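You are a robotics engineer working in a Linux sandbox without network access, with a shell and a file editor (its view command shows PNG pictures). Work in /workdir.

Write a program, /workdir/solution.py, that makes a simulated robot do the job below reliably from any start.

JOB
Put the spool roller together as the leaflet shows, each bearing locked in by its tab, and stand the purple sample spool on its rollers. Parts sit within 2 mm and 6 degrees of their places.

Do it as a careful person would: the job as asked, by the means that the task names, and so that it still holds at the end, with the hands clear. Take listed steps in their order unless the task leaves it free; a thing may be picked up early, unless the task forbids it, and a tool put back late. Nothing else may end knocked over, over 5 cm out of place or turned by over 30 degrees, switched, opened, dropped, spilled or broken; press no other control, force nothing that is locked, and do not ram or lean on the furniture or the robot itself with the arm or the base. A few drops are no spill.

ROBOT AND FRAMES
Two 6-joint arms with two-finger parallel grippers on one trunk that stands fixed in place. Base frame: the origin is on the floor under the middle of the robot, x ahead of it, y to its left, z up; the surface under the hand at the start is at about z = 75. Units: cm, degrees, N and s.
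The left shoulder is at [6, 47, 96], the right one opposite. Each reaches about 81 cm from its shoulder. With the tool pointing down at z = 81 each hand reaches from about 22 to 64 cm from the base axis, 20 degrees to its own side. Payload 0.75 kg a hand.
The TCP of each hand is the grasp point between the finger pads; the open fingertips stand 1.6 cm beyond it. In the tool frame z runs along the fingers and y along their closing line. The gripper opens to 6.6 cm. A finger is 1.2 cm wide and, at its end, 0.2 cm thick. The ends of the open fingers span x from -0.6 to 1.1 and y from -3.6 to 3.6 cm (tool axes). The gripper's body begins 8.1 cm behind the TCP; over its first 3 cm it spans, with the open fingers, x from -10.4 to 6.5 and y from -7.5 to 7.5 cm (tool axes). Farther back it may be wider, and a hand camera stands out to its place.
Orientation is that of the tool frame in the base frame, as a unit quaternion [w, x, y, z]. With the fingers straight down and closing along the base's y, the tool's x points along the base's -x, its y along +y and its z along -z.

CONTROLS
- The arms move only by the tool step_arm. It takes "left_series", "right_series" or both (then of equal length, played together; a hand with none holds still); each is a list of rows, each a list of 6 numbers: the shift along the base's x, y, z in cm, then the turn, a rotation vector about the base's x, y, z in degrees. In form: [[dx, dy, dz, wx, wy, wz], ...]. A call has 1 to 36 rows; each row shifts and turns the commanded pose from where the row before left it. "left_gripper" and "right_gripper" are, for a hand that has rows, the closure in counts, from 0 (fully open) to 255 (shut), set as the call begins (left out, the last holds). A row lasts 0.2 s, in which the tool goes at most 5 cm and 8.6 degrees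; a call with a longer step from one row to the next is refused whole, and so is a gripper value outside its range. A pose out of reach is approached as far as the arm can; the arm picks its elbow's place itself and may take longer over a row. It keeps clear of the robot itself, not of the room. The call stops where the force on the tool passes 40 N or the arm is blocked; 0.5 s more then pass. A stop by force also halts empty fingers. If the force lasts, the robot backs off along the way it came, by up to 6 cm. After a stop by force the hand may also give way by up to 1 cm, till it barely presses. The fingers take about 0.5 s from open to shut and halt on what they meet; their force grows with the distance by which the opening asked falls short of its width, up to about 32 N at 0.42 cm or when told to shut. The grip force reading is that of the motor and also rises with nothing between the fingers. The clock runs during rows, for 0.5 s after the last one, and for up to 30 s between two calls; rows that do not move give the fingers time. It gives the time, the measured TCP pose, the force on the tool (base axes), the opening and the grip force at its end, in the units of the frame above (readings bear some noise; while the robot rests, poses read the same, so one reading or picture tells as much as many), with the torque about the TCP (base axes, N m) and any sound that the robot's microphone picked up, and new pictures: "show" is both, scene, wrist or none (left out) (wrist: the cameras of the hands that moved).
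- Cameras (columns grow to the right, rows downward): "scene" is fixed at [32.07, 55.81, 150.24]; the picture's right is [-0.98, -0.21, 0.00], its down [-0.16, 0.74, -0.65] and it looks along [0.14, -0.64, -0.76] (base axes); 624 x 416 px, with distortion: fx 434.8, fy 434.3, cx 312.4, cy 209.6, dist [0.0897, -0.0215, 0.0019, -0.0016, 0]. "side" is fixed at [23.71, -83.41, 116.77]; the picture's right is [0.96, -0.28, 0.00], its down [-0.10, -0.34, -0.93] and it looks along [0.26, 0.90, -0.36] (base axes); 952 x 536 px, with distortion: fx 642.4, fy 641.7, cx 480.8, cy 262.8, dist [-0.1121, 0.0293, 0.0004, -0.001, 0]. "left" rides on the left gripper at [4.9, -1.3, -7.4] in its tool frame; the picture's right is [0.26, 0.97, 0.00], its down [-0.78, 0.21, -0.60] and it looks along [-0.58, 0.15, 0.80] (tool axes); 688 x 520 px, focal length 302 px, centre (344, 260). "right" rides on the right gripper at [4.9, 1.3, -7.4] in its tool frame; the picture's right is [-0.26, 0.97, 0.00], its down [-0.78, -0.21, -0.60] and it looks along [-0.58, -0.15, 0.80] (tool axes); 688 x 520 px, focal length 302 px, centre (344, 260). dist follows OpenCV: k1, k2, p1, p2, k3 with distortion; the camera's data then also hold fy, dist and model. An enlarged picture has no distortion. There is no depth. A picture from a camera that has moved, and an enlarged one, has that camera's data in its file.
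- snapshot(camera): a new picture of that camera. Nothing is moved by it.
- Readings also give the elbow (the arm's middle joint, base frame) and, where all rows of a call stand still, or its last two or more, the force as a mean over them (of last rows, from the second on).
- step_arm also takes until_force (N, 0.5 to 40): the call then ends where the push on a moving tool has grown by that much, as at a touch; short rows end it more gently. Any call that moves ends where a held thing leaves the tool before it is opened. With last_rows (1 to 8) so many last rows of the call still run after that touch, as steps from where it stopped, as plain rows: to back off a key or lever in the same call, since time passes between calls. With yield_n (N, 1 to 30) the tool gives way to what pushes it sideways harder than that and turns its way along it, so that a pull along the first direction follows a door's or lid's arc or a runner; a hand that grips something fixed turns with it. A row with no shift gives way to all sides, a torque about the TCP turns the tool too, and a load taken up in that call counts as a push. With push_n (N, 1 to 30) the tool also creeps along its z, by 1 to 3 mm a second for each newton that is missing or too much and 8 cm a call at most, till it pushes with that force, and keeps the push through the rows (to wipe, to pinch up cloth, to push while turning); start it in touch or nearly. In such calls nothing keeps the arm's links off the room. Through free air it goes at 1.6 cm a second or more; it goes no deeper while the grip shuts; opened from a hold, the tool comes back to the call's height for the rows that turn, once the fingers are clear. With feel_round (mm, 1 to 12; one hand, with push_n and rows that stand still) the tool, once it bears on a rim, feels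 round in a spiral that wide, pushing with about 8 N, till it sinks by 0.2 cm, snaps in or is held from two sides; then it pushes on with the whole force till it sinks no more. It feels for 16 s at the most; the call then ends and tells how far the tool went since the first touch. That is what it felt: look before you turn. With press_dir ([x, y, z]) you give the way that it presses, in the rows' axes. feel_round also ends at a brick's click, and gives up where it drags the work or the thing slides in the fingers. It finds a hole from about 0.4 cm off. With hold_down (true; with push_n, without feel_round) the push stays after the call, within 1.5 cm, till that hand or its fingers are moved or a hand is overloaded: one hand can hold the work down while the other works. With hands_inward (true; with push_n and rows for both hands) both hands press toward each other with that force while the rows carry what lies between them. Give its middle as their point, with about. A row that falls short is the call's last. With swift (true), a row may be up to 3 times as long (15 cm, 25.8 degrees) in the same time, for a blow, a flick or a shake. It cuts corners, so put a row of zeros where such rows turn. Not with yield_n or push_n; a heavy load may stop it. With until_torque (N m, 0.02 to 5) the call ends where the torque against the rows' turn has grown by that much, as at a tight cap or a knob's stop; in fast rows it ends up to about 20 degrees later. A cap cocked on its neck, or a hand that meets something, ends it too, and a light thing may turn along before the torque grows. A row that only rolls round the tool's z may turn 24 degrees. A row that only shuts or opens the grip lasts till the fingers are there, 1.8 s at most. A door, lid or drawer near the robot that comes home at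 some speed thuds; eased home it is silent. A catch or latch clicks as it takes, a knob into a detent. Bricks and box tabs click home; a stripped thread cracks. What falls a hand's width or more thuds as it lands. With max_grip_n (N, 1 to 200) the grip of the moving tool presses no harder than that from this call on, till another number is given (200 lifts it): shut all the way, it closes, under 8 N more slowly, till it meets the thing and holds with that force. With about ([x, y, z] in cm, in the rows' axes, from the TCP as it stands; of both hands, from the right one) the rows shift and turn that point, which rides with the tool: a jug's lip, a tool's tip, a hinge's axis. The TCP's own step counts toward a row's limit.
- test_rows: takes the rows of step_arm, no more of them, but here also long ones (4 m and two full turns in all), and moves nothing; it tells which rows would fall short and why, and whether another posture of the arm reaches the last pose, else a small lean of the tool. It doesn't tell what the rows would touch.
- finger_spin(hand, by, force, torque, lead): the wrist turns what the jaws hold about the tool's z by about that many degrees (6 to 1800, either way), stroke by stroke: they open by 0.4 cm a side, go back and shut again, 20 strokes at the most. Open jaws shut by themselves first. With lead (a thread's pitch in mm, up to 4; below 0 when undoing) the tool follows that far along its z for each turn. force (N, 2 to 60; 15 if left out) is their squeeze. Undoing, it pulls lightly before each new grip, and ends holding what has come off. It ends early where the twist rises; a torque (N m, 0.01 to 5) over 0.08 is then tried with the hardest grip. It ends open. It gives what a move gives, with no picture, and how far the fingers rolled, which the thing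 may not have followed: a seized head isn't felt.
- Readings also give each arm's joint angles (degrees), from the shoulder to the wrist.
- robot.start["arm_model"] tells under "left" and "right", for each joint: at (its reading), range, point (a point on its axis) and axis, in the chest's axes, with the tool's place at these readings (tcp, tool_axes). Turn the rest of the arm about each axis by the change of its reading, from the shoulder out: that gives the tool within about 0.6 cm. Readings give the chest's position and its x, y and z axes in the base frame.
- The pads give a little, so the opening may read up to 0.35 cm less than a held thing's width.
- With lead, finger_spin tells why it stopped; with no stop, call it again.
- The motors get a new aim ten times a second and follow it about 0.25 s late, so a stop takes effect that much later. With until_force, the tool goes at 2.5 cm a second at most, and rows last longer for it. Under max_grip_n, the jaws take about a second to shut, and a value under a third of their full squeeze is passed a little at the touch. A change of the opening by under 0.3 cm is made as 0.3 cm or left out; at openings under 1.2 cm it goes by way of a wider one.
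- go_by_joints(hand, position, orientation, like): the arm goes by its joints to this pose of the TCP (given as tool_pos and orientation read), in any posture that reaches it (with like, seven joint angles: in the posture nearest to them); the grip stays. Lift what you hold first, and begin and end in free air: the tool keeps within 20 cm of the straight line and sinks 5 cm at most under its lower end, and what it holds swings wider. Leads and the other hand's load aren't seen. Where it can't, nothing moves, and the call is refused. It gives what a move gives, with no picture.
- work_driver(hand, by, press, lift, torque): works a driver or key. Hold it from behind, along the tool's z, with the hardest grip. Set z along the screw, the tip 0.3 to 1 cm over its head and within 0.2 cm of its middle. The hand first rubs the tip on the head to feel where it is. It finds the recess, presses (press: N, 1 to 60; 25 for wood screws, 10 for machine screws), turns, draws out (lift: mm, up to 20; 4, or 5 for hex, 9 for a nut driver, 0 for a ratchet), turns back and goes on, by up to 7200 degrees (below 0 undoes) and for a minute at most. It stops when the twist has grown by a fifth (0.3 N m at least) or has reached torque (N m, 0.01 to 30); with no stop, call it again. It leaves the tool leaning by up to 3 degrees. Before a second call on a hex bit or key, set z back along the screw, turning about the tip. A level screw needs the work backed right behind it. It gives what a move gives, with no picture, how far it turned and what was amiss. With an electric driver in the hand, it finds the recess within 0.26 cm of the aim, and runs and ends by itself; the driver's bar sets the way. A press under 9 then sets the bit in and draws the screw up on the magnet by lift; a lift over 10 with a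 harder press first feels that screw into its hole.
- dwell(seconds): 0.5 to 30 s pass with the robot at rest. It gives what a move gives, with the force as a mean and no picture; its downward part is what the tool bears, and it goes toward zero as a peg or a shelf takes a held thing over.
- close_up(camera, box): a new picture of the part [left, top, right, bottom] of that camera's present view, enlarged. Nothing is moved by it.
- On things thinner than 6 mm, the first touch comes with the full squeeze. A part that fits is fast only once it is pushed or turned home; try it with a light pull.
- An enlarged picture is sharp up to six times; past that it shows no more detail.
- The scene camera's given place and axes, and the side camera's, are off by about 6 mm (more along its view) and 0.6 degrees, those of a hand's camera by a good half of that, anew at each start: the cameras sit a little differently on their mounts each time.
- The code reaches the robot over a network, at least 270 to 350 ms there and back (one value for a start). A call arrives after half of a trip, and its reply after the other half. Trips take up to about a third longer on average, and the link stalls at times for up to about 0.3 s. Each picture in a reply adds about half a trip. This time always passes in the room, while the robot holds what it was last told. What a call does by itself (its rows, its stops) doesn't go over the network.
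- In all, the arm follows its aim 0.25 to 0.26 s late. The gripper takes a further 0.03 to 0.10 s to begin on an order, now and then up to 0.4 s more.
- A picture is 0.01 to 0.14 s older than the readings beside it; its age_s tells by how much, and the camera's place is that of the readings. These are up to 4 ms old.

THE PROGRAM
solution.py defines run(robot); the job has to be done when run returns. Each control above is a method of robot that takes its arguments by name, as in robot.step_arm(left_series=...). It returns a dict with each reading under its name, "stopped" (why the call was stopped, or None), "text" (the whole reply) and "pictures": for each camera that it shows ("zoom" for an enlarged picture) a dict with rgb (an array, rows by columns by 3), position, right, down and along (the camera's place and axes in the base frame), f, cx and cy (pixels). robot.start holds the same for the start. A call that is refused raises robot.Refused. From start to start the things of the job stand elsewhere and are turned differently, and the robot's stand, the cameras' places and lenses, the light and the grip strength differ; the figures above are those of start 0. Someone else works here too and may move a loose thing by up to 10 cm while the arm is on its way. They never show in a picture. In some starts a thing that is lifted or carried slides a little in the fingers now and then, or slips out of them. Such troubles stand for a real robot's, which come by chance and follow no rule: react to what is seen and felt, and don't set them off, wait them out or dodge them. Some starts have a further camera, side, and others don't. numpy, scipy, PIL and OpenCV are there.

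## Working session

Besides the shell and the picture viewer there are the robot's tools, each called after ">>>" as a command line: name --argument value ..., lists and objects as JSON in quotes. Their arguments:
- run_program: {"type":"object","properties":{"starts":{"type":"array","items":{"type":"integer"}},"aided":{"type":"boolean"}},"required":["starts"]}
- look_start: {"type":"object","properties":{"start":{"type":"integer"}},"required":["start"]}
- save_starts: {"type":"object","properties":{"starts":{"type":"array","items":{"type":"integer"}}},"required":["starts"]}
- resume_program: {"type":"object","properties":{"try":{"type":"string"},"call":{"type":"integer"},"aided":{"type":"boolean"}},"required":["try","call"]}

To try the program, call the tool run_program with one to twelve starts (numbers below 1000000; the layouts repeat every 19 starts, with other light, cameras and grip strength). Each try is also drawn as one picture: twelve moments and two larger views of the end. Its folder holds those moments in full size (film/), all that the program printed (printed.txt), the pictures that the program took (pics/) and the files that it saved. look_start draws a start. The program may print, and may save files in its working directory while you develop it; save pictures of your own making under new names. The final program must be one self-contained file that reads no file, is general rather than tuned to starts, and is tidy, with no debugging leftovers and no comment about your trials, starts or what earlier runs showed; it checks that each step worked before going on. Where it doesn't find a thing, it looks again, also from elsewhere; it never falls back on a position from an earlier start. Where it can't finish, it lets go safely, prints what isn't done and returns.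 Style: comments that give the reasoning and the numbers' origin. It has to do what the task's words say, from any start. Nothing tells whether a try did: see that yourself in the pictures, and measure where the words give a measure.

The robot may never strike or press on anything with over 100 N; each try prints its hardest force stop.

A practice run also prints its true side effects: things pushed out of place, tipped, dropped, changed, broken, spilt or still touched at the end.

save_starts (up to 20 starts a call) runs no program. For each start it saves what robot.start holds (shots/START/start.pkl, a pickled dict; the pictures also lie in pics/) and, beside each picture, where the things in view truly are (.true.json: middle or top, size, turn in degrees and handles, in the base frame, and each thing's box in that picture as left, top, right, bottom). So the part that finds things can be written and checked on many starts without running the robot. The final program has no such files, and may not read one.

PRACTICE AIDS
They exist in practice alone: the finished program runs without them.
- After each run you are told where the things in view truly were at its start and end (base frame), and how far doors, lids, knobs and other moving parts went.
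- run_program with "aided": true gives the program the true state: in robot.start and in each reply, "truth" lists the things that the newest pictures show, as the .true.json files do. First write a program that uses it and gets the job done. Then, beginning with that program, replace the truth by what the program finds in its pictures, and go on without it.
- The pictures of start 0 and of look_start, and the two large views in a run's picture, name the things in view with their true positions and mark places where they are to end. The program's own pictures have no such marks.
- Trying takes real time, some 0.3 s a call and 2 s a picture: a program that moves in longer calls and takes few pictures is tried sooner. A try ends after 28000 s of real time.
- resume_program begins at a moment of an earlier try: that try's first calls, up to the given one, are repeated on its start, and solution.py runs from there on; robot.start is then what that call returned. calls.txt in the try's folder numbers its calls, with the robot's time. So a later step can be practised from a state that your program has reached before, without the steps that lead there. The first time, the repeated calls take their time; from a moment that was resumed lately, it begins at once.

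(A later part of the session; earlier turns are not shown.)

```bash
cd /workdir; ls; ls dev | head -80; ls dev/src; wc -l dev/src/*; cat dev/build.sh; ls runs | tail -15
```

```text
dev
pics
runs
shots
solution.py
start0
t.py
a1.py
a2.py
a3.py
astcmp.py
base.py
base_fit.pkl
bearing_fit.pkl
build.sh
cal.pkl
chaos.py
cmp.py
cp.py
dbg.py
dev.py
e.py
e1.py
e10.py
e11.py
e12.py
e13.py
e14.py
e15.py
e16.py
e17.py
e18.py
e19.py
e2.py
e20.py
e21.py
e22.py
e23.py
e24.py
e25.py
e26.py
e27.py
e3.py
e4.py
e5.py
e6.py
e7.py
e8.py
e9.py
ed.py
fn.sh
frame_fit.pkl
full.py
geo.py
guide_fit.pkl
holds.pkl
ld.py
lib.py
lib_before.py
lint.py
log.txt
m_fing.py
m_frame.py
m_rest.py
mc.py
mc_bearing.pkl
mc_frame.pkl
mc_guide.pkl
mc_roller.pkl
mc_spool.pkl
mc_tab.pkl
mkhold.py
mont.py
off.py
olddev.py
quiet.py
rawof.py
roller_fit.pkl
shape.py
sm.py
solution_048.py
spool_fit.pkl
src
src_bak1
src_bak10
src_bak11
src_bak12
10_geo.py
20_shapes.py
30_arm.py
40_vision.py
50_kinds.py
60_calib.py
70_cell.py
80_plan.py
85_hands.py
90_job.py
   122 dev/src/10_geo.py
   381 dev/src/20_shapes.py
   280 dev/src/30_arm.py
   286 dev/src/40_vision.py
   161 dev/src/50_kinds.py
    67 dev/src/60_calib.py
   308 dev/src/70_cell.py
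   208 dev/src/80_plan.py
   223 dev/src/85_hands.py
   582 dev/src/90_job.py
  2618 total
#!/bin/sh
# usage: build.sh [dev tail files]
cd /workdir/dev; cat src/*.py > lib.py; cat lib.py "$@" > ../solution.py
048_start181
048_start182
048_start183
049_start184
049_start185
049_start186
049_start187
049_start188
049_start189
049_start190
049_start191
049_start192
049_start193
049_start194
049_start195
```

```bash
cd /workdir/dev; ./build.sh; python3 lint.py; awk 'length>120' lib.py | wc -l; diff lib.py ../solution.py && echo same; grep -n -i "chaos\|pickle\|open(" ../solution.py | head; cp ../solution.py solution_050.py
```

```text
undefined set()
attrs set()
unused ['run'] []
0
same
```

>>> run_program --starts '[196,197,198,199,200,201,202,203,204,205,206,207]'

```text
start 196: the program ran to its end; ended at 1721 s after 789 calls; force stops 0; side effects: none; picture: runs/050_start196/film.png
truly, at the start (base frame, cm): roller base middle [52.9, -3.5, 75.7], turned 178.0 degrees; side frame middle [46.8, 10.2, 77.9], turned 89.0 degrees; roller middle [53.1, 18.5, 76.7], turned -91.0 degrees; small bearing middle [41.9, 15.7, 76.5], turned -91.0 degrees; locking tab middle [41.5, 20.5, 77.2], turned -91.0 degrees; small bearing middle [46.9, 15.6, 76.5], turned -91.0 degrees; locking tab middle [47.0, 20.4, 77.2], turned -91.0 degrees; side frame middle [46.8, -19.2, 77.9], turned -90.0 degrees; roller middle [53.0, -27.5, 76.7], turned -90.0 degrees; small bearing middle [40.9, -22.7, 76.5], turned 144.0 degrees; locking tab middle [41.3, -29.3, 77.2], turned -90.0 degrees; small bearing middle [46.8, -24.5, 76.5], turned -90.0 degrees; locking tab middle [44.3, -32.5, 75.9], turned -76.0 degrees; filament guide middle [47.1, 30.6, 77.7],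 turned -91.0 degrees; sample spool middle [46.9, -40.3, 82.0], turned -90.0 degrees; roller tray middle [47.0, 22.6, 75.6], turned -91.0 degrees
truly, at the end (base frame, cm): roller base middle [42.9, -3.0, 75.7], turned -90.0 degrees; side frame middle [42.9, 1.3, 77.9], turned 90.0 degrees; roller middle [45.9, -2.9, 78.8], turned -90.0 degrees; small bearing middle [45.9, 0.9, 78.8], turned -90.0 degrees; locking tab middle [45.9, 1.4, 80.0], turned -90.0 degrees; small bearing middle [39.9, 0.8, 78.8], turned -90.0 degrees; locking tab middle [39.9, 1.4, 80.0], turned -90.0 degrees; side frame middle [42.9, -7.3, 77.9], turned -90.0 degrees; roller middle [39.8, -3.0, 78.8], turned 90.0 degrees; small bearing middle [39.9, -6.8, 78.8], turned -90.0 degrees; locking tab middle [45.9, -7.3, 80.0], turned -90.0 degrees; small bearing middle [45.9, -6.8, 78.8], turned 90.0 degrees; locking tab middle [39.9, -7.3, 80.0], turned 90.0 degrees; filament guide middle [37.3, -3.0, 77.7], turned -90.0 degrees; sample spool middle [42.9, -2.9, 85.5], turned -90.0 degrees; spool tray middle [46.8, -31.5, 75.6], turned -90.0 degrees
The spool roller is put together, and the spool stands on its rollers.

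start 197: the program ran to its end; ended at 1970 s after 917 calls; force stops 0; side effects: none; picture: runs/050_start197/film.png
truly, at the start (base frame, cm): roller base middle [50.1, -4.6, 75.7], turned 72.0 degrees; side frame middle [51.7, 10.5, 77.9], turned 95.0 degrees; roller middle [57.1, 19.3, 76.7], turned -85.0 degrees; small bearing middle [46.2, 15.4, 76.5], turned -85.0 degrees; locking tab middle [45.3, 20.1, 77.2], turned -85.0 degrees; small bearing middle [51.2, 15.8, 76.5], turned -85.0 degrees; locking tab middle [50.8, 20.6, 77.2], turned -85.0 degrees; side frame middle [51.8, -19.2, 77.9], turned -90.0 degrees; roller middle [58.0, -27.5, 76.7], turned -90.0 degrees; small bearing middle [46.8, -26.6, 76.5], turned 52.0 degrees; locking tab middle [46.3, -29.3, 77.2], turned -90.0 degrees; small bearing middle [53.6, -24.6, 76.5], turned 1.0 degrees; locking tab middle [53.7, -30.4, 76.3], turned 121.0 degrees; filament guide middle [49.9, 30.8, 77.7], turned -85.0 degrees; sample spool middle [51.9, -40.3, 82.0], turned -90.0 degrees; roller tray middle [50.6, 22.8, 75.6], turned -85.0 degrees
truly, at the end (base frame, cm): roller base middle [48.9, -2.6, 75.7], turned -89.0 degrees; side frame middle [48.8, 1.7, 77.9], turned 91.0 degrees; roller middle [51.9, -2.5, 78.8], turned -89.0 degrees; small bearing middle [51.9, 1.3, 78.8], turned -89.0 degrees; locking tab middle [51.8, 1.9, 80.0], turned -89.0 degrees; small bearing middle [45.8, 1.3, 78.8], turned -89.0 degrees; locking tab middle [45.8, 1.8, 80.0], turned -89.0 degrees; side frame middle [49.0, -6.9, 77.9], turned -89.0 degrees; roller middle [45.9, -2.6, 78.8], turned 91.0 degrees; small bearing middle [52.0, -6.3, 78.8], turned -89.0 degrees; locking tab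 middle [46.0, -7.0, 80.0], turned -89.0 degrees; small bearing middle [45.9, -6.4, 78.8], turned 91.0 degrees; locking tab middle [52.0, -6.8, 80.0], turned 91.0 degrees; filament guide middle [43.3, -2.6, 77.7], turned -89.0 degrees; sample spool middle [48.9, -2.4, 85.5], turned -89.0 degrees; spool tray middle [51.8, -31.5, 75.6], turned -90.0 degrees
Trying again: a bearing does not go home
The spool roller is put together, and the spool stands on its rollers.

start 198: the program ran to its end; ended at 1529 s after 699 calls; force stops 0; side effects: none; picture: runs/050_start198/film.png
truly, at the start (base frame, cm): roller base middle [43.4, -0.5, 75.7], turned -92.0 degrees; side frame middle [34.6, 12.4, 77.9], turned 91.0 degrees; roller middle [40.7, 20.9, 76.7], turned -89.0 degrees; small bearing middle [29.5, 17.7, 76.5], turned -89.0 degrees; locking tab middle [28.9, 22.4, 77.2], turned -89.0 degrees; small bearing middle [34.5, 17.8, 76.5], turned -89.0 degrees; locking tab middle [34.4, 22.6, 77.2], turned -89.0 degrees; side frame middle [36.8, -14.2, 77.9], turned -90.0 degrees; roller middle [43.0, -22.5, 76.7], turned -90.0 degrees; small bearing middle [31.8, -19.5, 76.5], turned -90.0 degrees; locking tab middle [31.3, -24.3, 77.2], turned -90.0 degrees; small bearing middle [39.3, -20.9, 76.5], turned 76.0 degrees; locking tab middle [33.9, -29.0, 75.9], turned 159.0 degrees; filament guide middle [34.2, 32.7, 77.7], turned -89.0 degrees; sample spool middle [36.9, -35.3, 82.0], turned -90.0 degrees; spool tray middle [36.8, -26.5, 75.6], turned -90.0 degrees
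truly, at the end (base frame, cm): roller base middle [34.2, 0.3, 75.7], turned -89.0 degrees; side frame middle [34.1, 4.6, 77.9], turned 91.0 degrees; roller middle [31.2, 0.3, 78.8], turned -89.0 degrees; small bearing middle [37.2, 4.3, 78.8], turned 91.0 degrees; locking tab middle [37.1, 4.8, 80.0], turned -89.0 degrees; small bearing middle [31.1, 4.1, 78.8], turned 91.0 degrees; locking tab middle [31.2, 4.7, 80.0], turned -89.0 degrees; side frame middle [34.3, -3.9, 77.9], turned -89.0 degrees; roller middle [37.2, 0.4, 78.8], turned 91.0 degrees; small bearing middle [31.3, -3.6, 78.8], turned 91.0 degrees; locking tab middle [37.3, -4.0, 80.0], turned -89.0 degrees; locking tab middle [31.3, -4.1, 80.0], turned 91.0 degrees; filament guide middle [28.6, 0.2, 77.7], turned -89.0 degrees; sample spool middle [34.2, 0.3, 85.5], turned 91.0 degrees; spool tray middle [36.8, -26.5, 75.6], turned -90.0 degrees; roller tray middle [34.7, 24.6, 75.6], turned -89.0 degrees
truly, parts that move: brass insert slides from 0 (shut) to 3 (open) mm: 0 at the start, 0 to 0 on the way, 0 at the end
The spool roller is put together, and the spool stands on its rollers.

start 199: the program ran to its end; ended at 1620 s after 725 calls; force stops 0; side effects: none; picture: runs/050_start199/film.png
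truly, at the start (base frame, cm): roller base middle [35.3, -0.3, 75.7], turned -85.0 degrees; side frame middle [32.7, 12.9, 77.9], turned 88.0 degrees; roller middle [39.1, 21.0, 76.7], turned -92.0 degrees; small bearing middle [27.8, 18.4, 76.5], turned -92.0 degrees; locking tab middle [27.5, 23.2, 77.2], turned -92.0 degrees; small bearing middle [32.8, 18.2, 76.5], turned -92.0 degrees; locking tab middle [33.0, 23.0, 77.2], turned -92.0 degrees; side frame middle [32.0, -15.2, 77.9], turned -91.0 degrees; roller middle [38.1, -23.6, 76.7], turned -91.0 degrees; small bearing middle [26.9, -20.4, 76.5], turned -91.0 degrees; locking tab middle [26.3, -25.2, 77.2], turned -91.0 degrees; small bearing middle [31.9, -20.5, 76.5], turned -91.0 degrees; locking tab middle [31.8, -25.3, 77.2], turned -91.0 degrees; filament guide middle [33.3, 33.2, 77.7], turned -92.0 degrees; sample spool middle [31.7, -36.3, 82.0], turned -91.0 degrees; roller tray middle [33.0, 25.2, 75.6], turned -92.0 degrees
truly, at the end (base frame, cm): roller base middle [35.1, -0.3, 75.7], turned -85.0 degrees; side frame middle [34.8, 4.0, 77.9], turned 95.0 degrees; roller middle [38.1, -0.1, 78.8], turned -85.0 degrees; small bearing middle [37.8, 3.8, 78.8], turned 95.0 degrees; locking tab middle [31.8, 3.8, 80.0], turned -85.0 degrees; small bearing middle [31.8, 3.3, 78.8], turned -85.0 degrees; locking tab middle [37.8, 4.3, 80.0], turned -85.0 degrees; side frame middle [35.5, -4.6, 77.9], turned -85.0 degrees; roller middle [32.1, -0.6, 78.8], turned 95.0 degrees; small bearing middle [38.4, -3.8, 78.8], turned 95.0 degrees; locking tab middle [38.4, -4.4, 80.0], turned -85.0 degrees; small bearing middle [32.4, -4.3, 78.8], turned 94.0 degrees; locking tab middle [32.5, -4.9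, 80.0], turned 95.0 degrees; filament guide middle [29.5, -0.8, 77.7], turned 95.0 degrees; sample spool middle [35.1, -0.2, 85.5], turned 95.0 degrees; spool tray middle [31.8, -27.5, 75.6], turned -91.0 degrees
truly, parts that move: insert press knob slides from 0 (shut) to 75 (open) mm: -0 at the start, -0 to -0 on the way, -0 at the end
Trying again: a bearing does not go home
The spool roller is put together, and the spool stands on its rollers.

start 200: the program ran to its end; ended at 1562 s after 703 calls; force stops 0; side effects: none; picture: runs/050_start200/film.png
truly, at the start (base frame, cm): roller base middle [52.9, -7.8, 75.7], turned 165.0 degrees; side frame middle [48.6, 7.3, 77.9], turned 90.0 degrees; roller middle [54.7, 15.7, 76.7], turned -90.0 degrees; small bearing middle [43.5, 12.6, 76.5], turned -90.0 degrees; locking tab middle [43.0, 17.4, 77.2], turned -90.0 degrees; small bearing middle [48.5, 12.6, 76.5], turned -90.0 degrees; locking tab middle [48.5, 17.4, 77.2], turned -90.0 degrees; side frame middle [46.8, -24.2, 77.9], turned -90.0 degrees; roller middle [53.0, -32.5, 76.7], turned -90.0 degrees; small bearing middle [41.8, -29.5, 76.5], turned -90.0 degrees; locking tab middle [41.3, -34.3, 77.2], turned -90.0 degrees; small bearing middle [46.8, -29.5, 76.5], turned -90.0 degrees; locking tab middle [46.8, -34.3, 77.2], turned -90.0 degrees; filament guide middle [48.5, 27.6, 77.7], turned -90.0 degrees; sample spool middle [46.7, -46.3, 82.0], turned -86.0 degrees; spool tray middle [46.8, -36.5, 75.6], turned -90.0 degrees
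truly, at the end (base frame, cm): roller base middle [42.9, -7.3, 75.7], turned -89.0 degrees; side frame middle [42.8, -3.0, 77.9], turned 91.0 degrees; roller middle [39.9, -7.4, 78.8], turned -89.0 degrees; small bearing middle [45.8, -3.4, 78.8], turned -89.0 degrees; locking tab middle [45.8, -2.9, 80.0], turned -89.0 degrees; small bearing middle [39.8, -3.5, 78.8], turned -89.0 degrees; locking tab middle [39.8, -3.0, 80.0], turned -89.0 degrees; side frame middle [43.0, -11.6, 77.9], turned -89.0 degrees; roller middle [45.9, -7.2, 78.8], turned 91.0 degrees; small bearing middle [46.0, -11.1, 78.8], turned -89.0 degrees; locking tab middle [40.0, -11.7, 80.0], turned -89.0 degrees; small bearing middle [39.9, -11.2, 78.8], turned -89.0 degrees; locking tab middle [45.9, -11.6, 80.0], turned 91.0 degrees; filament guide middle [37.3, -7.4, 77.7], turned -89.0 degrees; sample spool middle [42.9, -7.1, 85.5], turned 91.0 degrees; spool tray middle [46.7, -36.5, 75.6], turned -90.0 degrees
The spool roller is put together, and the spool stands on its rollers.

start 201: the program ran to its end; ended at 1587 s after 719 calls; force stops 0; side effects: none; picture: runs/050_start201/film.png
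truly, at the start (base frame, cm): roller base middle [55.5, 5.1, 75.7], turned -163.0 degrees; side frame middle [45.4, 19.0, 77.9], turned 90.0 degrees; roller middle [51.7, 27.3, 76.7], turned -90.0 degrees; small bearing middle [40.4, 24.4, 76.5], turned -90.0 degrees; locking tab middle [40.0, 29.2, 77.2], turned -90.0 degrees; small bearing middle [45.4, 24.4, 76.5], turned -90.0 degrees; locking tab middle [45.5, 29.2, 77.2], turned -90.0 degrees; side frame middle [46.8, -9.2, 77.9], turned -90.0 degrees; roller middle [53.0, -17.5, 76.7], turned -90.0 degrees; small bearing middle [41.8, -14.5, 76.5], turned -90.0 degrees; locking tab middle [44.4, -23.6, 75.9], turned 140.0 degrees; small bearing middle [46.8, -14.5, 76.5], turned -90.0 degrees; locking tab middle [46.8, -19.3, 77.2], turned -90.0 degrees; filament guide middle [45.6, 39.4, 77.7], turned -90.0 degrees; sample spool middle [46.9, -30.3, 82.0], turned -90.0 degrees; spool tray middle [46.8, -21.5, 75.6], turned -90.0 degrees
truly, at the end (base frame, cm): roller base middle [41.4, 3.5, 75.7], turned -91.0 degrees; side frame middle [41.5, 7.8, 77.9], turned 89.0 degrees; roller middle [38.4, 3.5, 78.8], turned -91.0 degrees; small bearing middle [44.5, 7.3, 78.8], turned -91.0 degrees; locking tab middle [44.5, 7.8, 80.0], turned -91.0 degrees; small bearing middle [38.5, 7.4, 78.8], turned -91.0 degrees; locking tab middle [38.5, 7.9, 80.0], turned -91.0 degrees; side frame middle [41.4, -0.8, 77.9], turned -91.0 degrees; roller middle [44.5, 3.4, 78.8], turned -91.0 degrees; small bearing middle [38.4, -0.3, 78.8], turned 89.0 degrees; locking tab middle [44.3, -0.9, 80.0], turned 89.0 degrees; small bearing middle [44.4, -0.4, 78.8], turned 89.0 degrees; locking tab middle [38.4, -0.8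, 80.0], turned 89.0 degrees; filament guide middle [35.8, 3.5, 77.7], turned -91.0 degrees; sample spool middle [41.4, 3.5, 85.5], turned -91.0 degrees; roller tray middle [46.0, 31.5, 75.6], turned -89.0 degrees
truly, parts that move: brass insert slides from 0 (shut) to 3 (open) mm: 0 at the start, 0 to 0 on the way, 0 at the end
The spool roller is put together, and the spool stands on its rollers.

start 202: the program ran to its end; ended at 1815 s after 805 calls; force stops 0; side effects: none; picture: runs/050_start202/film.png
truly, at the start (base frame, cm): roller base middle [35.7, -11.0, 75.7], turned -100.0 degrees; side frame middle [30.8, 4.5, 77.9], turned 91.0 degrees; roller middle [36.8, 13.0, 76.7], turned -89.0 degrees; small bearing middle [25.7, 9.8, 76.5], turned -89.0 degrees; locking tab middle [25.1, 14.6, 77.2], turned -89.0 degrees; small bearing middle [30.7, 9.9, 76.5], turned -89.0 degrees; locking tab middle [30.6, 14.7, 77.2], turned -89.0 degrees; side frame middle [33.1, -25.0, 77.9], turned -93.0 degrees; roller middle [38.9, -33.7, 76.7], turned -93.0 degrees; small bearing middle [27.8, -30.1, 76.5], turned -93.0 degrees; locking tab middle [27.0, -39.7, 75.9], turned 107.0 degrees; small bearing middle [33.0, -37.1, 76.5], turned -137.0 degrees; locking tab middle [34.9, -40.9, 75.9], turned 115.0 degrees; filament guide middle [30.4, 24.9, 77.7], turned -89.0 degrees; sample spool middle [32.2, -46.2, 82.0], turned -93.0 degrees; roller tray middle [30.5, 16.9, 75.6], turned -89.0 degrees
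truly, at the end (base frame, cm): roller base middle [33.8, -9.0, 75.7], turned -91.0 degrees; side frame middle [33.8, -13.3, 77.9], turned -91.0 degrees; roller middle [30.8, -9.0, 78.8], turned -91.0 degrees; locking tab middle [37.0, -4.6, 80.0], turned 89.0 degrees; small bearing middle [30.9, -5.1, 78.8], turned 89.0 degrees; locking tab middle [31.0, -4.6, 80.0], turned -91.0 degrees; side frame middle [34.0, -4.7, 77.9], turned 89.0 degrees; roller middle [36.9, -9.1, 78.8], turned 89.0 degrees; small bearing middle [30.8, -12.8, 78.8], turned 89.0 degrees; locking tab middle [30.8, -13.3, 80.0], turned 89.0 degrees; small bearing middle [36.9, -5.2, 78.8], turned 89.0 degrees; locking tab middle [36.8, -13.4, 80.0], turned 89.0 degrees; filament guide middle [28.2, -8.9, 77.7], turned -91.0 degrees; sample spool middle [33.9, -8.9, 85.5], turned -91.0 degrees; spool tray middle [32.5, -37.4, 75.6], turned -93.0 degrees; battery cell middle [46.0, 39.0, 75.9], turned 0.0 degrees
truly, parts that move: brass insert slides from 0 (shut) to 3 (open) mm: 0 at the start, 0 to 0 on the way, 0 at the end; insert press knob slides from 0 (shut) to 75 (open) mm: -0 at the start, -0 to -0 on the way, -0 at the end
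The spool roller is put together, and the spool stands on its rollers.

start 203: the program ran to its end; ended at 1637 s after 766 calls; force stops 0; side effects: none; picture: runs/050_start203/film.png
truly, at the start (base frame, cm): roller base middle [51.1, 0.0, 75.7], turned -95.0 degrees; side frame middle [47.4, 14.3, 77.9], turned 89.0 degrees; roller middle [53.8, 22.5, 76.7], turned -91.0 degrees; small bearing middle [42.5, 19.7, 76.5], turned -91.0 degrees; locking tab middle [42.1, 24.5, 77.2], turned -91.0 degrees; small bearing middle [47.5, 19.6, 76.5], turned -91.0 degrees; locking tab middle [47.6, 24.4, 77.2], turned -91.0 degrees; side frame middle [47.5, -14.4, 77.9], turned -91.0 degrees; roller middle [51.6, -27.9, 76.7], turned 134.0 degrees; small bearing middle [42.4, -19.7, 76.5], turned -91.0 degrees; locking tab middle [41.9, -24.5, 77.2], turned -91.0 degrees; small bearing middle [48.6, -17.6, 76.5], turned -81.0 degrees; locking tab middle [44.6, -30.2, 75.9], turned -178.0 degrees; filament guide middle [47.8, 34.6, 77.7], turned -91.0 degrees; sample spool middle [47.1, -38.9, 82.0], turned 88.0 degrees; roller tray middle [47.6, 26.6, 75.6], turned -91.0 degrees
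truly, at the end (base frame, cm): roller base middle [42.5, 0.6, 75.7], turned -91.0 degrees; side frame middle [42.5, 4.9, 77.9], turned 90.0 degrees; roller middle [45.5, 0.6, 78.8], turned -90.0 degrees; small bearing middle [45.5, 4.4, 78.8], turned -90.0 degrees; locking tab middle [45.5, 5.0, 80.0], turned -90.0 degrees; small bearing middle [39.5, 4.4, 78.8], turned -90.0 degrees; locking tab middle [39.5, 5.0, 80.0], turned -90.0 degrees; side frame middle [42.4, -3.7, 77.9], turned -90.0 degrees; roller middle [39.4, 0.6, 78.8], turned -90.0 degrees; small bearing middle [39.4, -3.3, 78.8], turned -90.0 degrees; locking tab middle [39.5, -3.8, 80.0], turned -90.0 degrees; small bearing middle [45.5, -3.3, 78.8], turned -90.0 degrees; locking tab middle [45.5, -3.8, 80.0], turned 90.0 degrees; filament guide middle [36.9, 0.6, 77.7], turned -91.0 degrees; sample spool middle [42.5, 0.5, 85.5], turned -90.0 degrees; spool tray middle [47.3, -26.8, 75.6], turned -91.0 degrees
Trying again: the fingers shut to the wrong width for the base
The spool roller is put together, and the spool stands on its rollers.

start 204: the program ran to its end; ended at 1650 s after 759 calls; force stops 0; side effects: none; picture: runs/050_start204/film.png
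truly, at the start (base frame, cm): roller base middle [47.7, -10.5, 75.7], turned -87.0 degrees; side frame middle [46.3, 6.7, 77.9], turned 85.0 degrees; roller middle [53.2, 14.4, 76.7], turned -95.0 degrees; small bearing middle [41.8, 12.5, 76.5], turned -95.0 degrees; locking tab middle [41.7, 17.3, 77.2], turned -95.0 degrees; small bearing middle [46.7, 12.0, 76.5], turned -95.0 degrees; locking tab middle [47.2, 16.8, 77.2], turned -95.0 degrees; side frame middle [47.0, -23.4, 77.9], turned -89.0 degrees; roller middle [53.0, -34.2, 76.7], turned 84.0 degrees; small bearing middle [42.1, -28.8, 76.5], turned -89.0 degrees; locking tab middle [41.7, -33.6, 77.2], turned -89.0 degrees; small bearing middle [47.1, -28.7, 76.5], turned -89.0 degrees; locking tab middle [47.8, -39.5, 75.9], turned -109.0 degrees; filament guide middle [48.2, 27.0, 77.7], turned -95.0 degrees; sample spool middle [47.5, -44.5, 82.0], turned -89.0 degrees; spool tray middle [47.2, -35.7, 75.6], turned -89.0 degrees
truly, at the end (base frame, cm): roller base middle [42.7, -7.0, 75.7], turned -89.0 degrees; side frame middle [42.7, -2.7, 77.9], turned 91.0 degrees; roller middle [45.8, -7.0, 78.8], turned -89.0 degrees; small bearing middle [39.7, -3.2, 78.8], turned -89.0 degrees; locking tab middle [39.7, -2.7, 80.0], turned -89.0 degrees; small bearing middle [45.7, -3.1, 78.8], turned -89.0 degrees; locking tab middle [45.7, -2.6, 80.0], turned -89.0 degrees; side frame middle [42.8, -11.3, 77.9], turned -89.0 degrees; roller middle [39.7, -7.1, 78.8], turned -89.0 degrees; small bearing middle [39.8, -10.9, 78.8], turned 91.0 degrees; locking tab middle [39.8, -11.5, 80.0], turned -89.0 degrees; locking tab middle [45.8, -11.3, 80.0], turned 91.0 degrees; filament guide middle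 [37.1, -7.1, 77.7], turned -89.0 degrees; sample spool middle [42.7, -6.9, 85.5], turned 91.0 degrees; spool tray middle [47.3, -35.7, 75.6], turned -89.0 degrees; roller tray middle [47.5, 18.8, 75.6], turned -96.0 degrees
The spool roller is put together, and the spool stands on its rollers.

start 205: the program ran to its end; ended at 1598 s after 729 calls; force stops 0; side effects: none; picture: runs/050_start205/film.png
truly, at the start (base frame, cm): roller base middle [42.5, -10.0, 75.7], turned -90.0 degrees; side frame middle [35.5, 3.7, 77.9], turned 83.0 degrees; roller middle [42.6, 11.3, 76.7], turned -97.0 degrees; small bearing middle [31.1, 9.6, 76.5], turned -97.0 degrees; locking tab middle [31.2, 14.4, 77.2], turned -97.0 degrees; small bearing middle [36.1, 9.0, 76.5], turned -97.0 degrees; locking tab middle [36.7, 13.8, 77.2], turned -97.0 degrees; side frame middle [36.1, -23.8, 77.9], turned -87.0 degrees; roller middle [42.7, -31.8, 76.7], turned -87.0 degrees; small bearing middle [31.4, -29.4, 76.5], turned -87.0 degrees; locking tab middle [31.1, -34.2, 77.2], turned -87.0 degrees; small bearing middle [39.0, -30.0, 76.5], turned 118.0 degrees; locking tab middle [39.1, -36.4, 75.9], turned 150.0 degrees; filament guide middle [37.8, 23.9, 77.7], turned -97.0 degrees; sample spool middle [37.3, -44.9, 82.0], turned -87.0 degrees; roller tray middle [36.9, 16.0, 75.6], turned -97.0 degrees
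truly, at the end (base frame, cm): roller base middle [33.5, -8.6, 75.7], turned -91.0 degrees; side frame middle [33.6, -4.3, 77.9], turned 89.0 degrees; roller middle [30.5, -8.6, 78.8], turned -91.0 degrees; small bearing middle [30.6, -4.8, 78.8], turned -91.0 degrees; locking tab middle [36.6, -4.4, 80.0], turned -91.0 degrees; small bearing middle [36.6, -4.9, 78.8], turned -91.0 degrees; locking tab middle [30.6, -4.2, 80.0], turned -91.0 degrees; side frame middle [33.4, -12.9, 77.9], turned -91.0 degrees; roller middle [36.5, -8.7, 78.8], turned 89.0 degrees; small bearing middle [30.4, -12.5, 78.8], turned 89.0 degrees; locking tab middle [36.4, -13.1, 80.0], turned -91.0 degrees; small bearing middle [36.4, -12.6, 78.8], turned -91.0 degrees; locking tab middle [30.4, -13.0, 80.0], turned 89.0 degrees; filament guide middle [27.9, -8.5, 77.7], turned -91.0 degrees; sample spool middle [33.5, -8.5, 85.5], turned -91.0 degrees; spool tray middle [36.8, -36.1, 75.6], turned -87.0 degrees
truly, parts that move: brass insert slides from 0 (shut) to 3 (open) mm: 0 at the start, 0 to 0 on the way, 0 at the end
The spool roller is put together, and the spool stands on its rollers.

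start 206: the program ran to its end; ended at 1548 s after 719 calls; force stops 0; side effects: none; picture: runs/050_start206/film.png
truly, at the start (base frame, cm): roller base middle [55.9, -4.4, 75.7], turned -86.0 degrees; side frame middle [48.3, 9.0, 77.9], turned 95.0 degrees; roller middle [53.8, 17.9, 76.7], turned -85.0 degrees; small bearing middle [42.9, 13.9, 76.5], turned -85.0 degrees; locking tab middle [42.0, 18.6, 77.2], turned -85.0 degrees; small bearing middle [47.9, 14.3, 76.5], turned -85.0 degrees; locking tab middle [47.5, 19.1, 77.2], turned -85.0 degrees; side frame middle [47.3, -19.0, 77.9], turned -89.0 degrees; roller middle [53.7, -27.3, 76.7], turned -89.0 degrees; small bearing middle [42.4, -24.5, 76.5], turned -89.0 degrees; locking tab middle [42.0, -29.3, 77.2], turned -89.0 degrees; small bearing middle [47.4, -24.4, 76.5], turned -89.0 degrees; locking tab middle [45.1, -33.9, 75.9], turned 97.0 degrees; filament guide middle [46.6, 29.3, 77.7], turned -85.0 degrees; sample spool middle [47.8, -40.2, 82.0], turned -89.0 degrees; spool tray middle [47.5, -31.4, 75.6], turned -89.0 degrees
truly, at the end (base frame, cm): roller base middle [44.5, -3.5, 75.7], turned -89.0 degrees; side frame middle [44.5, 0.8, 77.9], turned 91.0 degrees; roller middle [47.6, -3.5, 78.8], turned -89.0 degrees; small bearing middle [47.5, 0.4, 78.8], turned -89.0 degrees; locking tab middle [47.5, 0.9, 80.0], turned -89.0 degrees; locking tab middle [41.5, 0.9, 80.0], turned -89.0 degrees; side frame middle [44.6, -7.8, 77.9], turned -89.0 degrees; roller middle [41.5, -3.6, 78.8], turned 91.0 degrees; small bearing middle [47.7, -7.3, 78.8], turned 91.0 degrees; locking tab middle [41.7, -8.0, 80.0], turned -89.0 degrees; small bearing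 middle [41.6, -7.4, 78.8], turned 91.0 degrees; locking tab middle [47.6, -7.9, 80.0], turned 91.0 degrees; filament guide middle [38.9, -3.6, 77.7], turned -89.0 degrees; sample spool middle [44.6, -3.4, 85.5], turned 91.0 degrees; spool tray middle [47.7, -31.3, 75.6], turned -89.0 degrees; roller tray middle [47.4, 21.2, 75.6], turned -85.0 degrees
The spool roller is put together, and the spool stands on its rollers.

start 207: the program ran to its end; ended at 2144 s after 956 calls; force stops 0; side effects: none; picture: runs/050_start207/film.png
truly, at the start (base frame, cm): roller base middle [35.5, -9.6, 75.7], turned -169.0 degrees; side frame middle [37.3, 5.9, 77.9], turned 96.0 degrees; roller middle [42.6, 14.8, 76.7], turned -84.0 degrees; small bearing middle [31.7, 10.6, 76.5], turned -84.0 degrees; locking tab middle [30.7, 15.3, 77.2], turned -84.0 degrees; small bearing middle [36.7, 11.2, 76.5], turned -84.0 degrees; locking tab middle [36.2, 15.9, 77.2], turned -84.0 degrees; side frame middle [38.2, -25.1, 77.9], turned -91.0 degrees; roller middle [44.2, -33.5, 76.7], turned -91.0 degrees; small bearing middle [33.1, -30.3, 76.5], turned -91.0 degrees; locking tab middle [32.5, -35.1, 77.2], turned -91.0 degrees; small bearing middle [37.4, -33.6, 76.5], turned 167.0 degrees; locking tab middle [38.0, -35.2, 77.2], turned -91.0 degrees; filament guide middle [35.1, 26.1, 77.7], turned -84.0 degrees; sample spool middle [37.8, -46.2, 82.0], turned -91.0 degrees; roller tray middle [36.0, 18.1, 75.6], turned -84.0 degrees
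truly, at the end (base frame, cm): roller base middle [33.6, -8.2, 75.7], turned -91.0 degrees; side frame middle [33.7, -3.9, 77.9], turned 89.0 degrees; roller middle [30.6, -8.2, 78.8], turned -91.0 degrees; small bearing middle [36.6, -12.1, 78.8], turned -91.0 degrees; locking tab middle [36.7, -3.9, 80.0], turned -91.0 degrees; small bearing middle [30.7, -4.3, 78.8], turned 89.0 degrees; locking tab middle [30.7, -3.7, 80.0], turned -91.0 degrees; side frame middle [33.6, -12.5, 77.9], turned -91.0 degrees; roller middle [36.7, -8.2, 78.8], turned 89.0 degrees; small bearing middle [30.6, -12.0, 78.8], turned 89.0 degrees; locking tab middle [36.6, -12.6, 80.0], turned -91.0 degrees; small bearing middle [36.7, -4.4, 78.8], turned -91.0 degrees; locking tab middle [30.6, -12.5, 80.0], turned 89.0 degrees; filament guide middle [28.0, -8.1, 77.7], turned -91.0 degrees; sample spool middle [33.6, -8.2, 85.5], turned -91.0 degrees; spool tray middle [38.0, -37.4, 75.6], turned -91.0 degrees
truly, parts that move: brass insert slides from 0 (shut) to 3 (open) mm: 0 at the start, 0 to 0 on the way, 0 at the end
Trying again: a bearing does not go home
Trying again: the tab does not show between the fingers
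The spool roller is put together, and the spool stands on its rollers.
```

View /workdir/runs/050_start204/film.png

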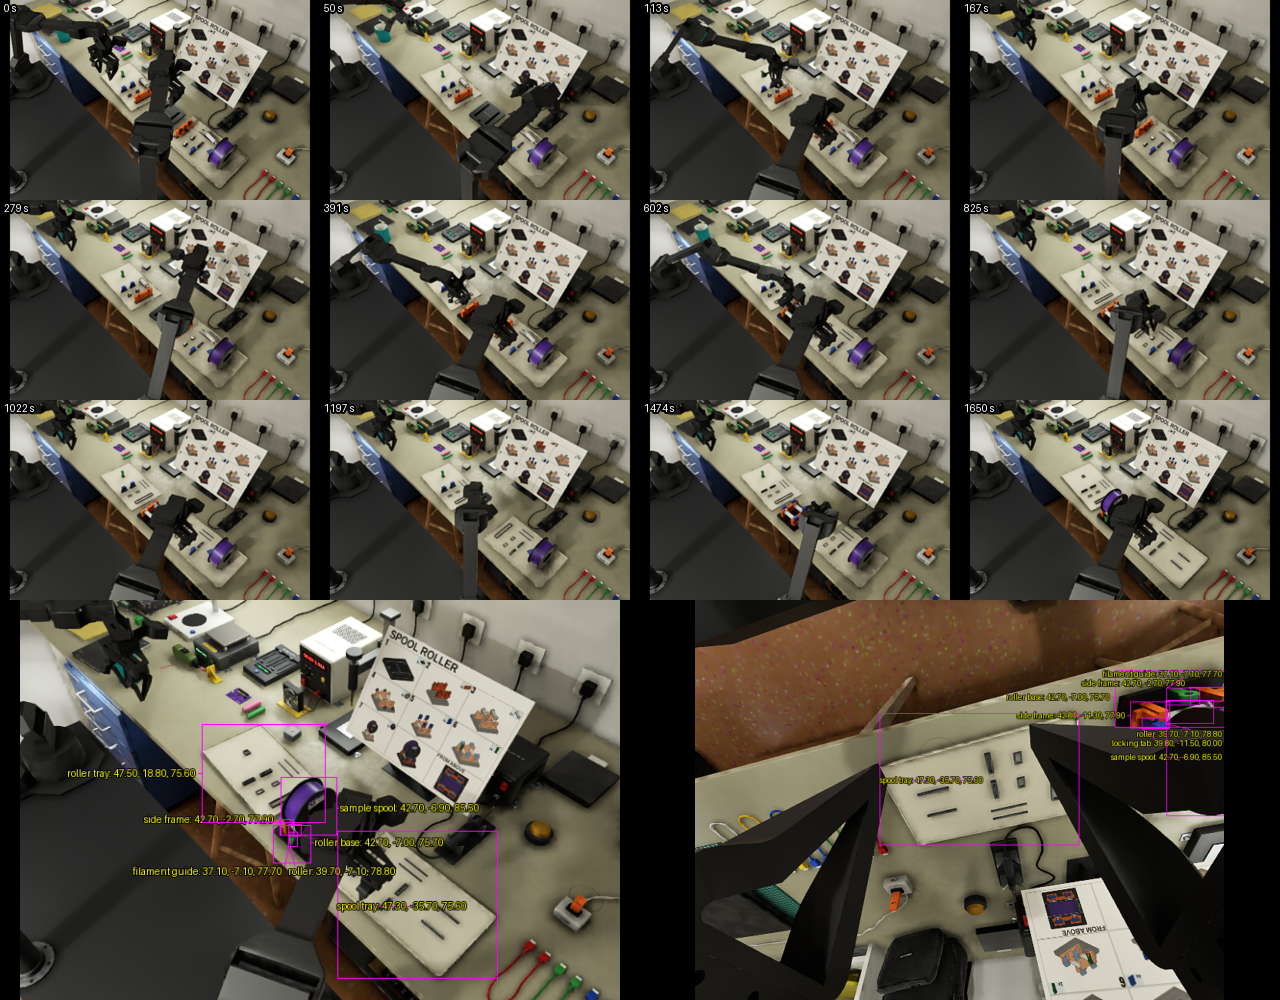

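```bash
cd /workdir/runs; ls 050_start204; ls 050_start204/pics | tail -8; ls 050_start204/film; df -h /workdir | tail -1; du -sh /workdir/runs
```

```text
calls.txt
film
film.png
pics
printed.txt
solution.py
799_zoom.json
799_zoom.png
801_zoom.json
801_zoom.png
817_zoom.json
817_zoom.png
818_zoom.json
818_zoom.png
00_0s.png
01_50s.png
02_113s.png
03_167s.png
04_279s.png
05_391s.png
06_602s.png
07_825s.png
08_1022s.png
09_1197s.png
10_1474s.png
11_1650s.png
/dev/vda        252G  4.4G   77G   6% /
2.7G	/workdir/runs
```

```bash
cd /workdir/runs; for s in 198 202 204 206; do echo $s; ls 050_start$s/pics/*.png | tail -14 | xargs -n1 basename | tr '\n' ' '; echo; done; cat ../dev/mont.py
```

```text
198
693_zoom.png 700_zoom.png 702_zoom.png 714_zoom.png 715_zoom.png 720_zoom.png 721_zoom.png 723_zoom.png 724_zoom.png 727_zoom.png 737_zoom.png 739_zoom.png 754_zoom.png 755_zoom.png 
202
801_zoom.png 802_zoom.png 805_zoom.png 818_zoom.png 820_zoom.png 831_zoom.png 832_zoom.png 835_zoom.png 836_zoom.png 839_zoom.png 848_zoom.png 850_zoom.png 867_zoom.png 868_zoom.png 
204
749_zoom.png 750_zoom.png 753_zoom.png 762_zoom.png 764_zoom.png 782_zoom.png 783_zoom.png 786_zoom.png 787_zoom.png 790_zoom.png 799_zoom.png 801_zoom.png 817_zoom.png 818_zoom.png 
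206
709_zoom.png 718_zoom.png 720_zoom.png 731_zoom.png 732_zoom.png 735_zoom.png 736_zoom.png 739_zoom.png 749_zoom.png 751_zoom.png 758_zoom.png 760_zoom.png 776_zoom.png 777_zoom.png 
import sys,cv2,numpy as np
out=sys.argv[1]; nc=int(sys.argv[2]); sc=float(sys.argv[3]); fs=sys.argv[4:]
ims=[]
for f in fs:
    im=cv2.imread(f)
    if im is None: im=np.zeros((520,688,3),np.uint8)
    im=cv2.resize(im,(int(688*sc),int(520*sc)),interpolation=cv2.INTER_AREA)
    cv2.putText(im,f.split('/')[-1][:-4],(3,14),0,0.5,(0,255,255),1); ims.append(im)
while len(ims)%nc: ims.append(ims[0]*0)
cv2.imwrite(out,np.vstack([np.hstack(ims[i:i+nc]) for i in range(0,len(ims),nc)]))
```

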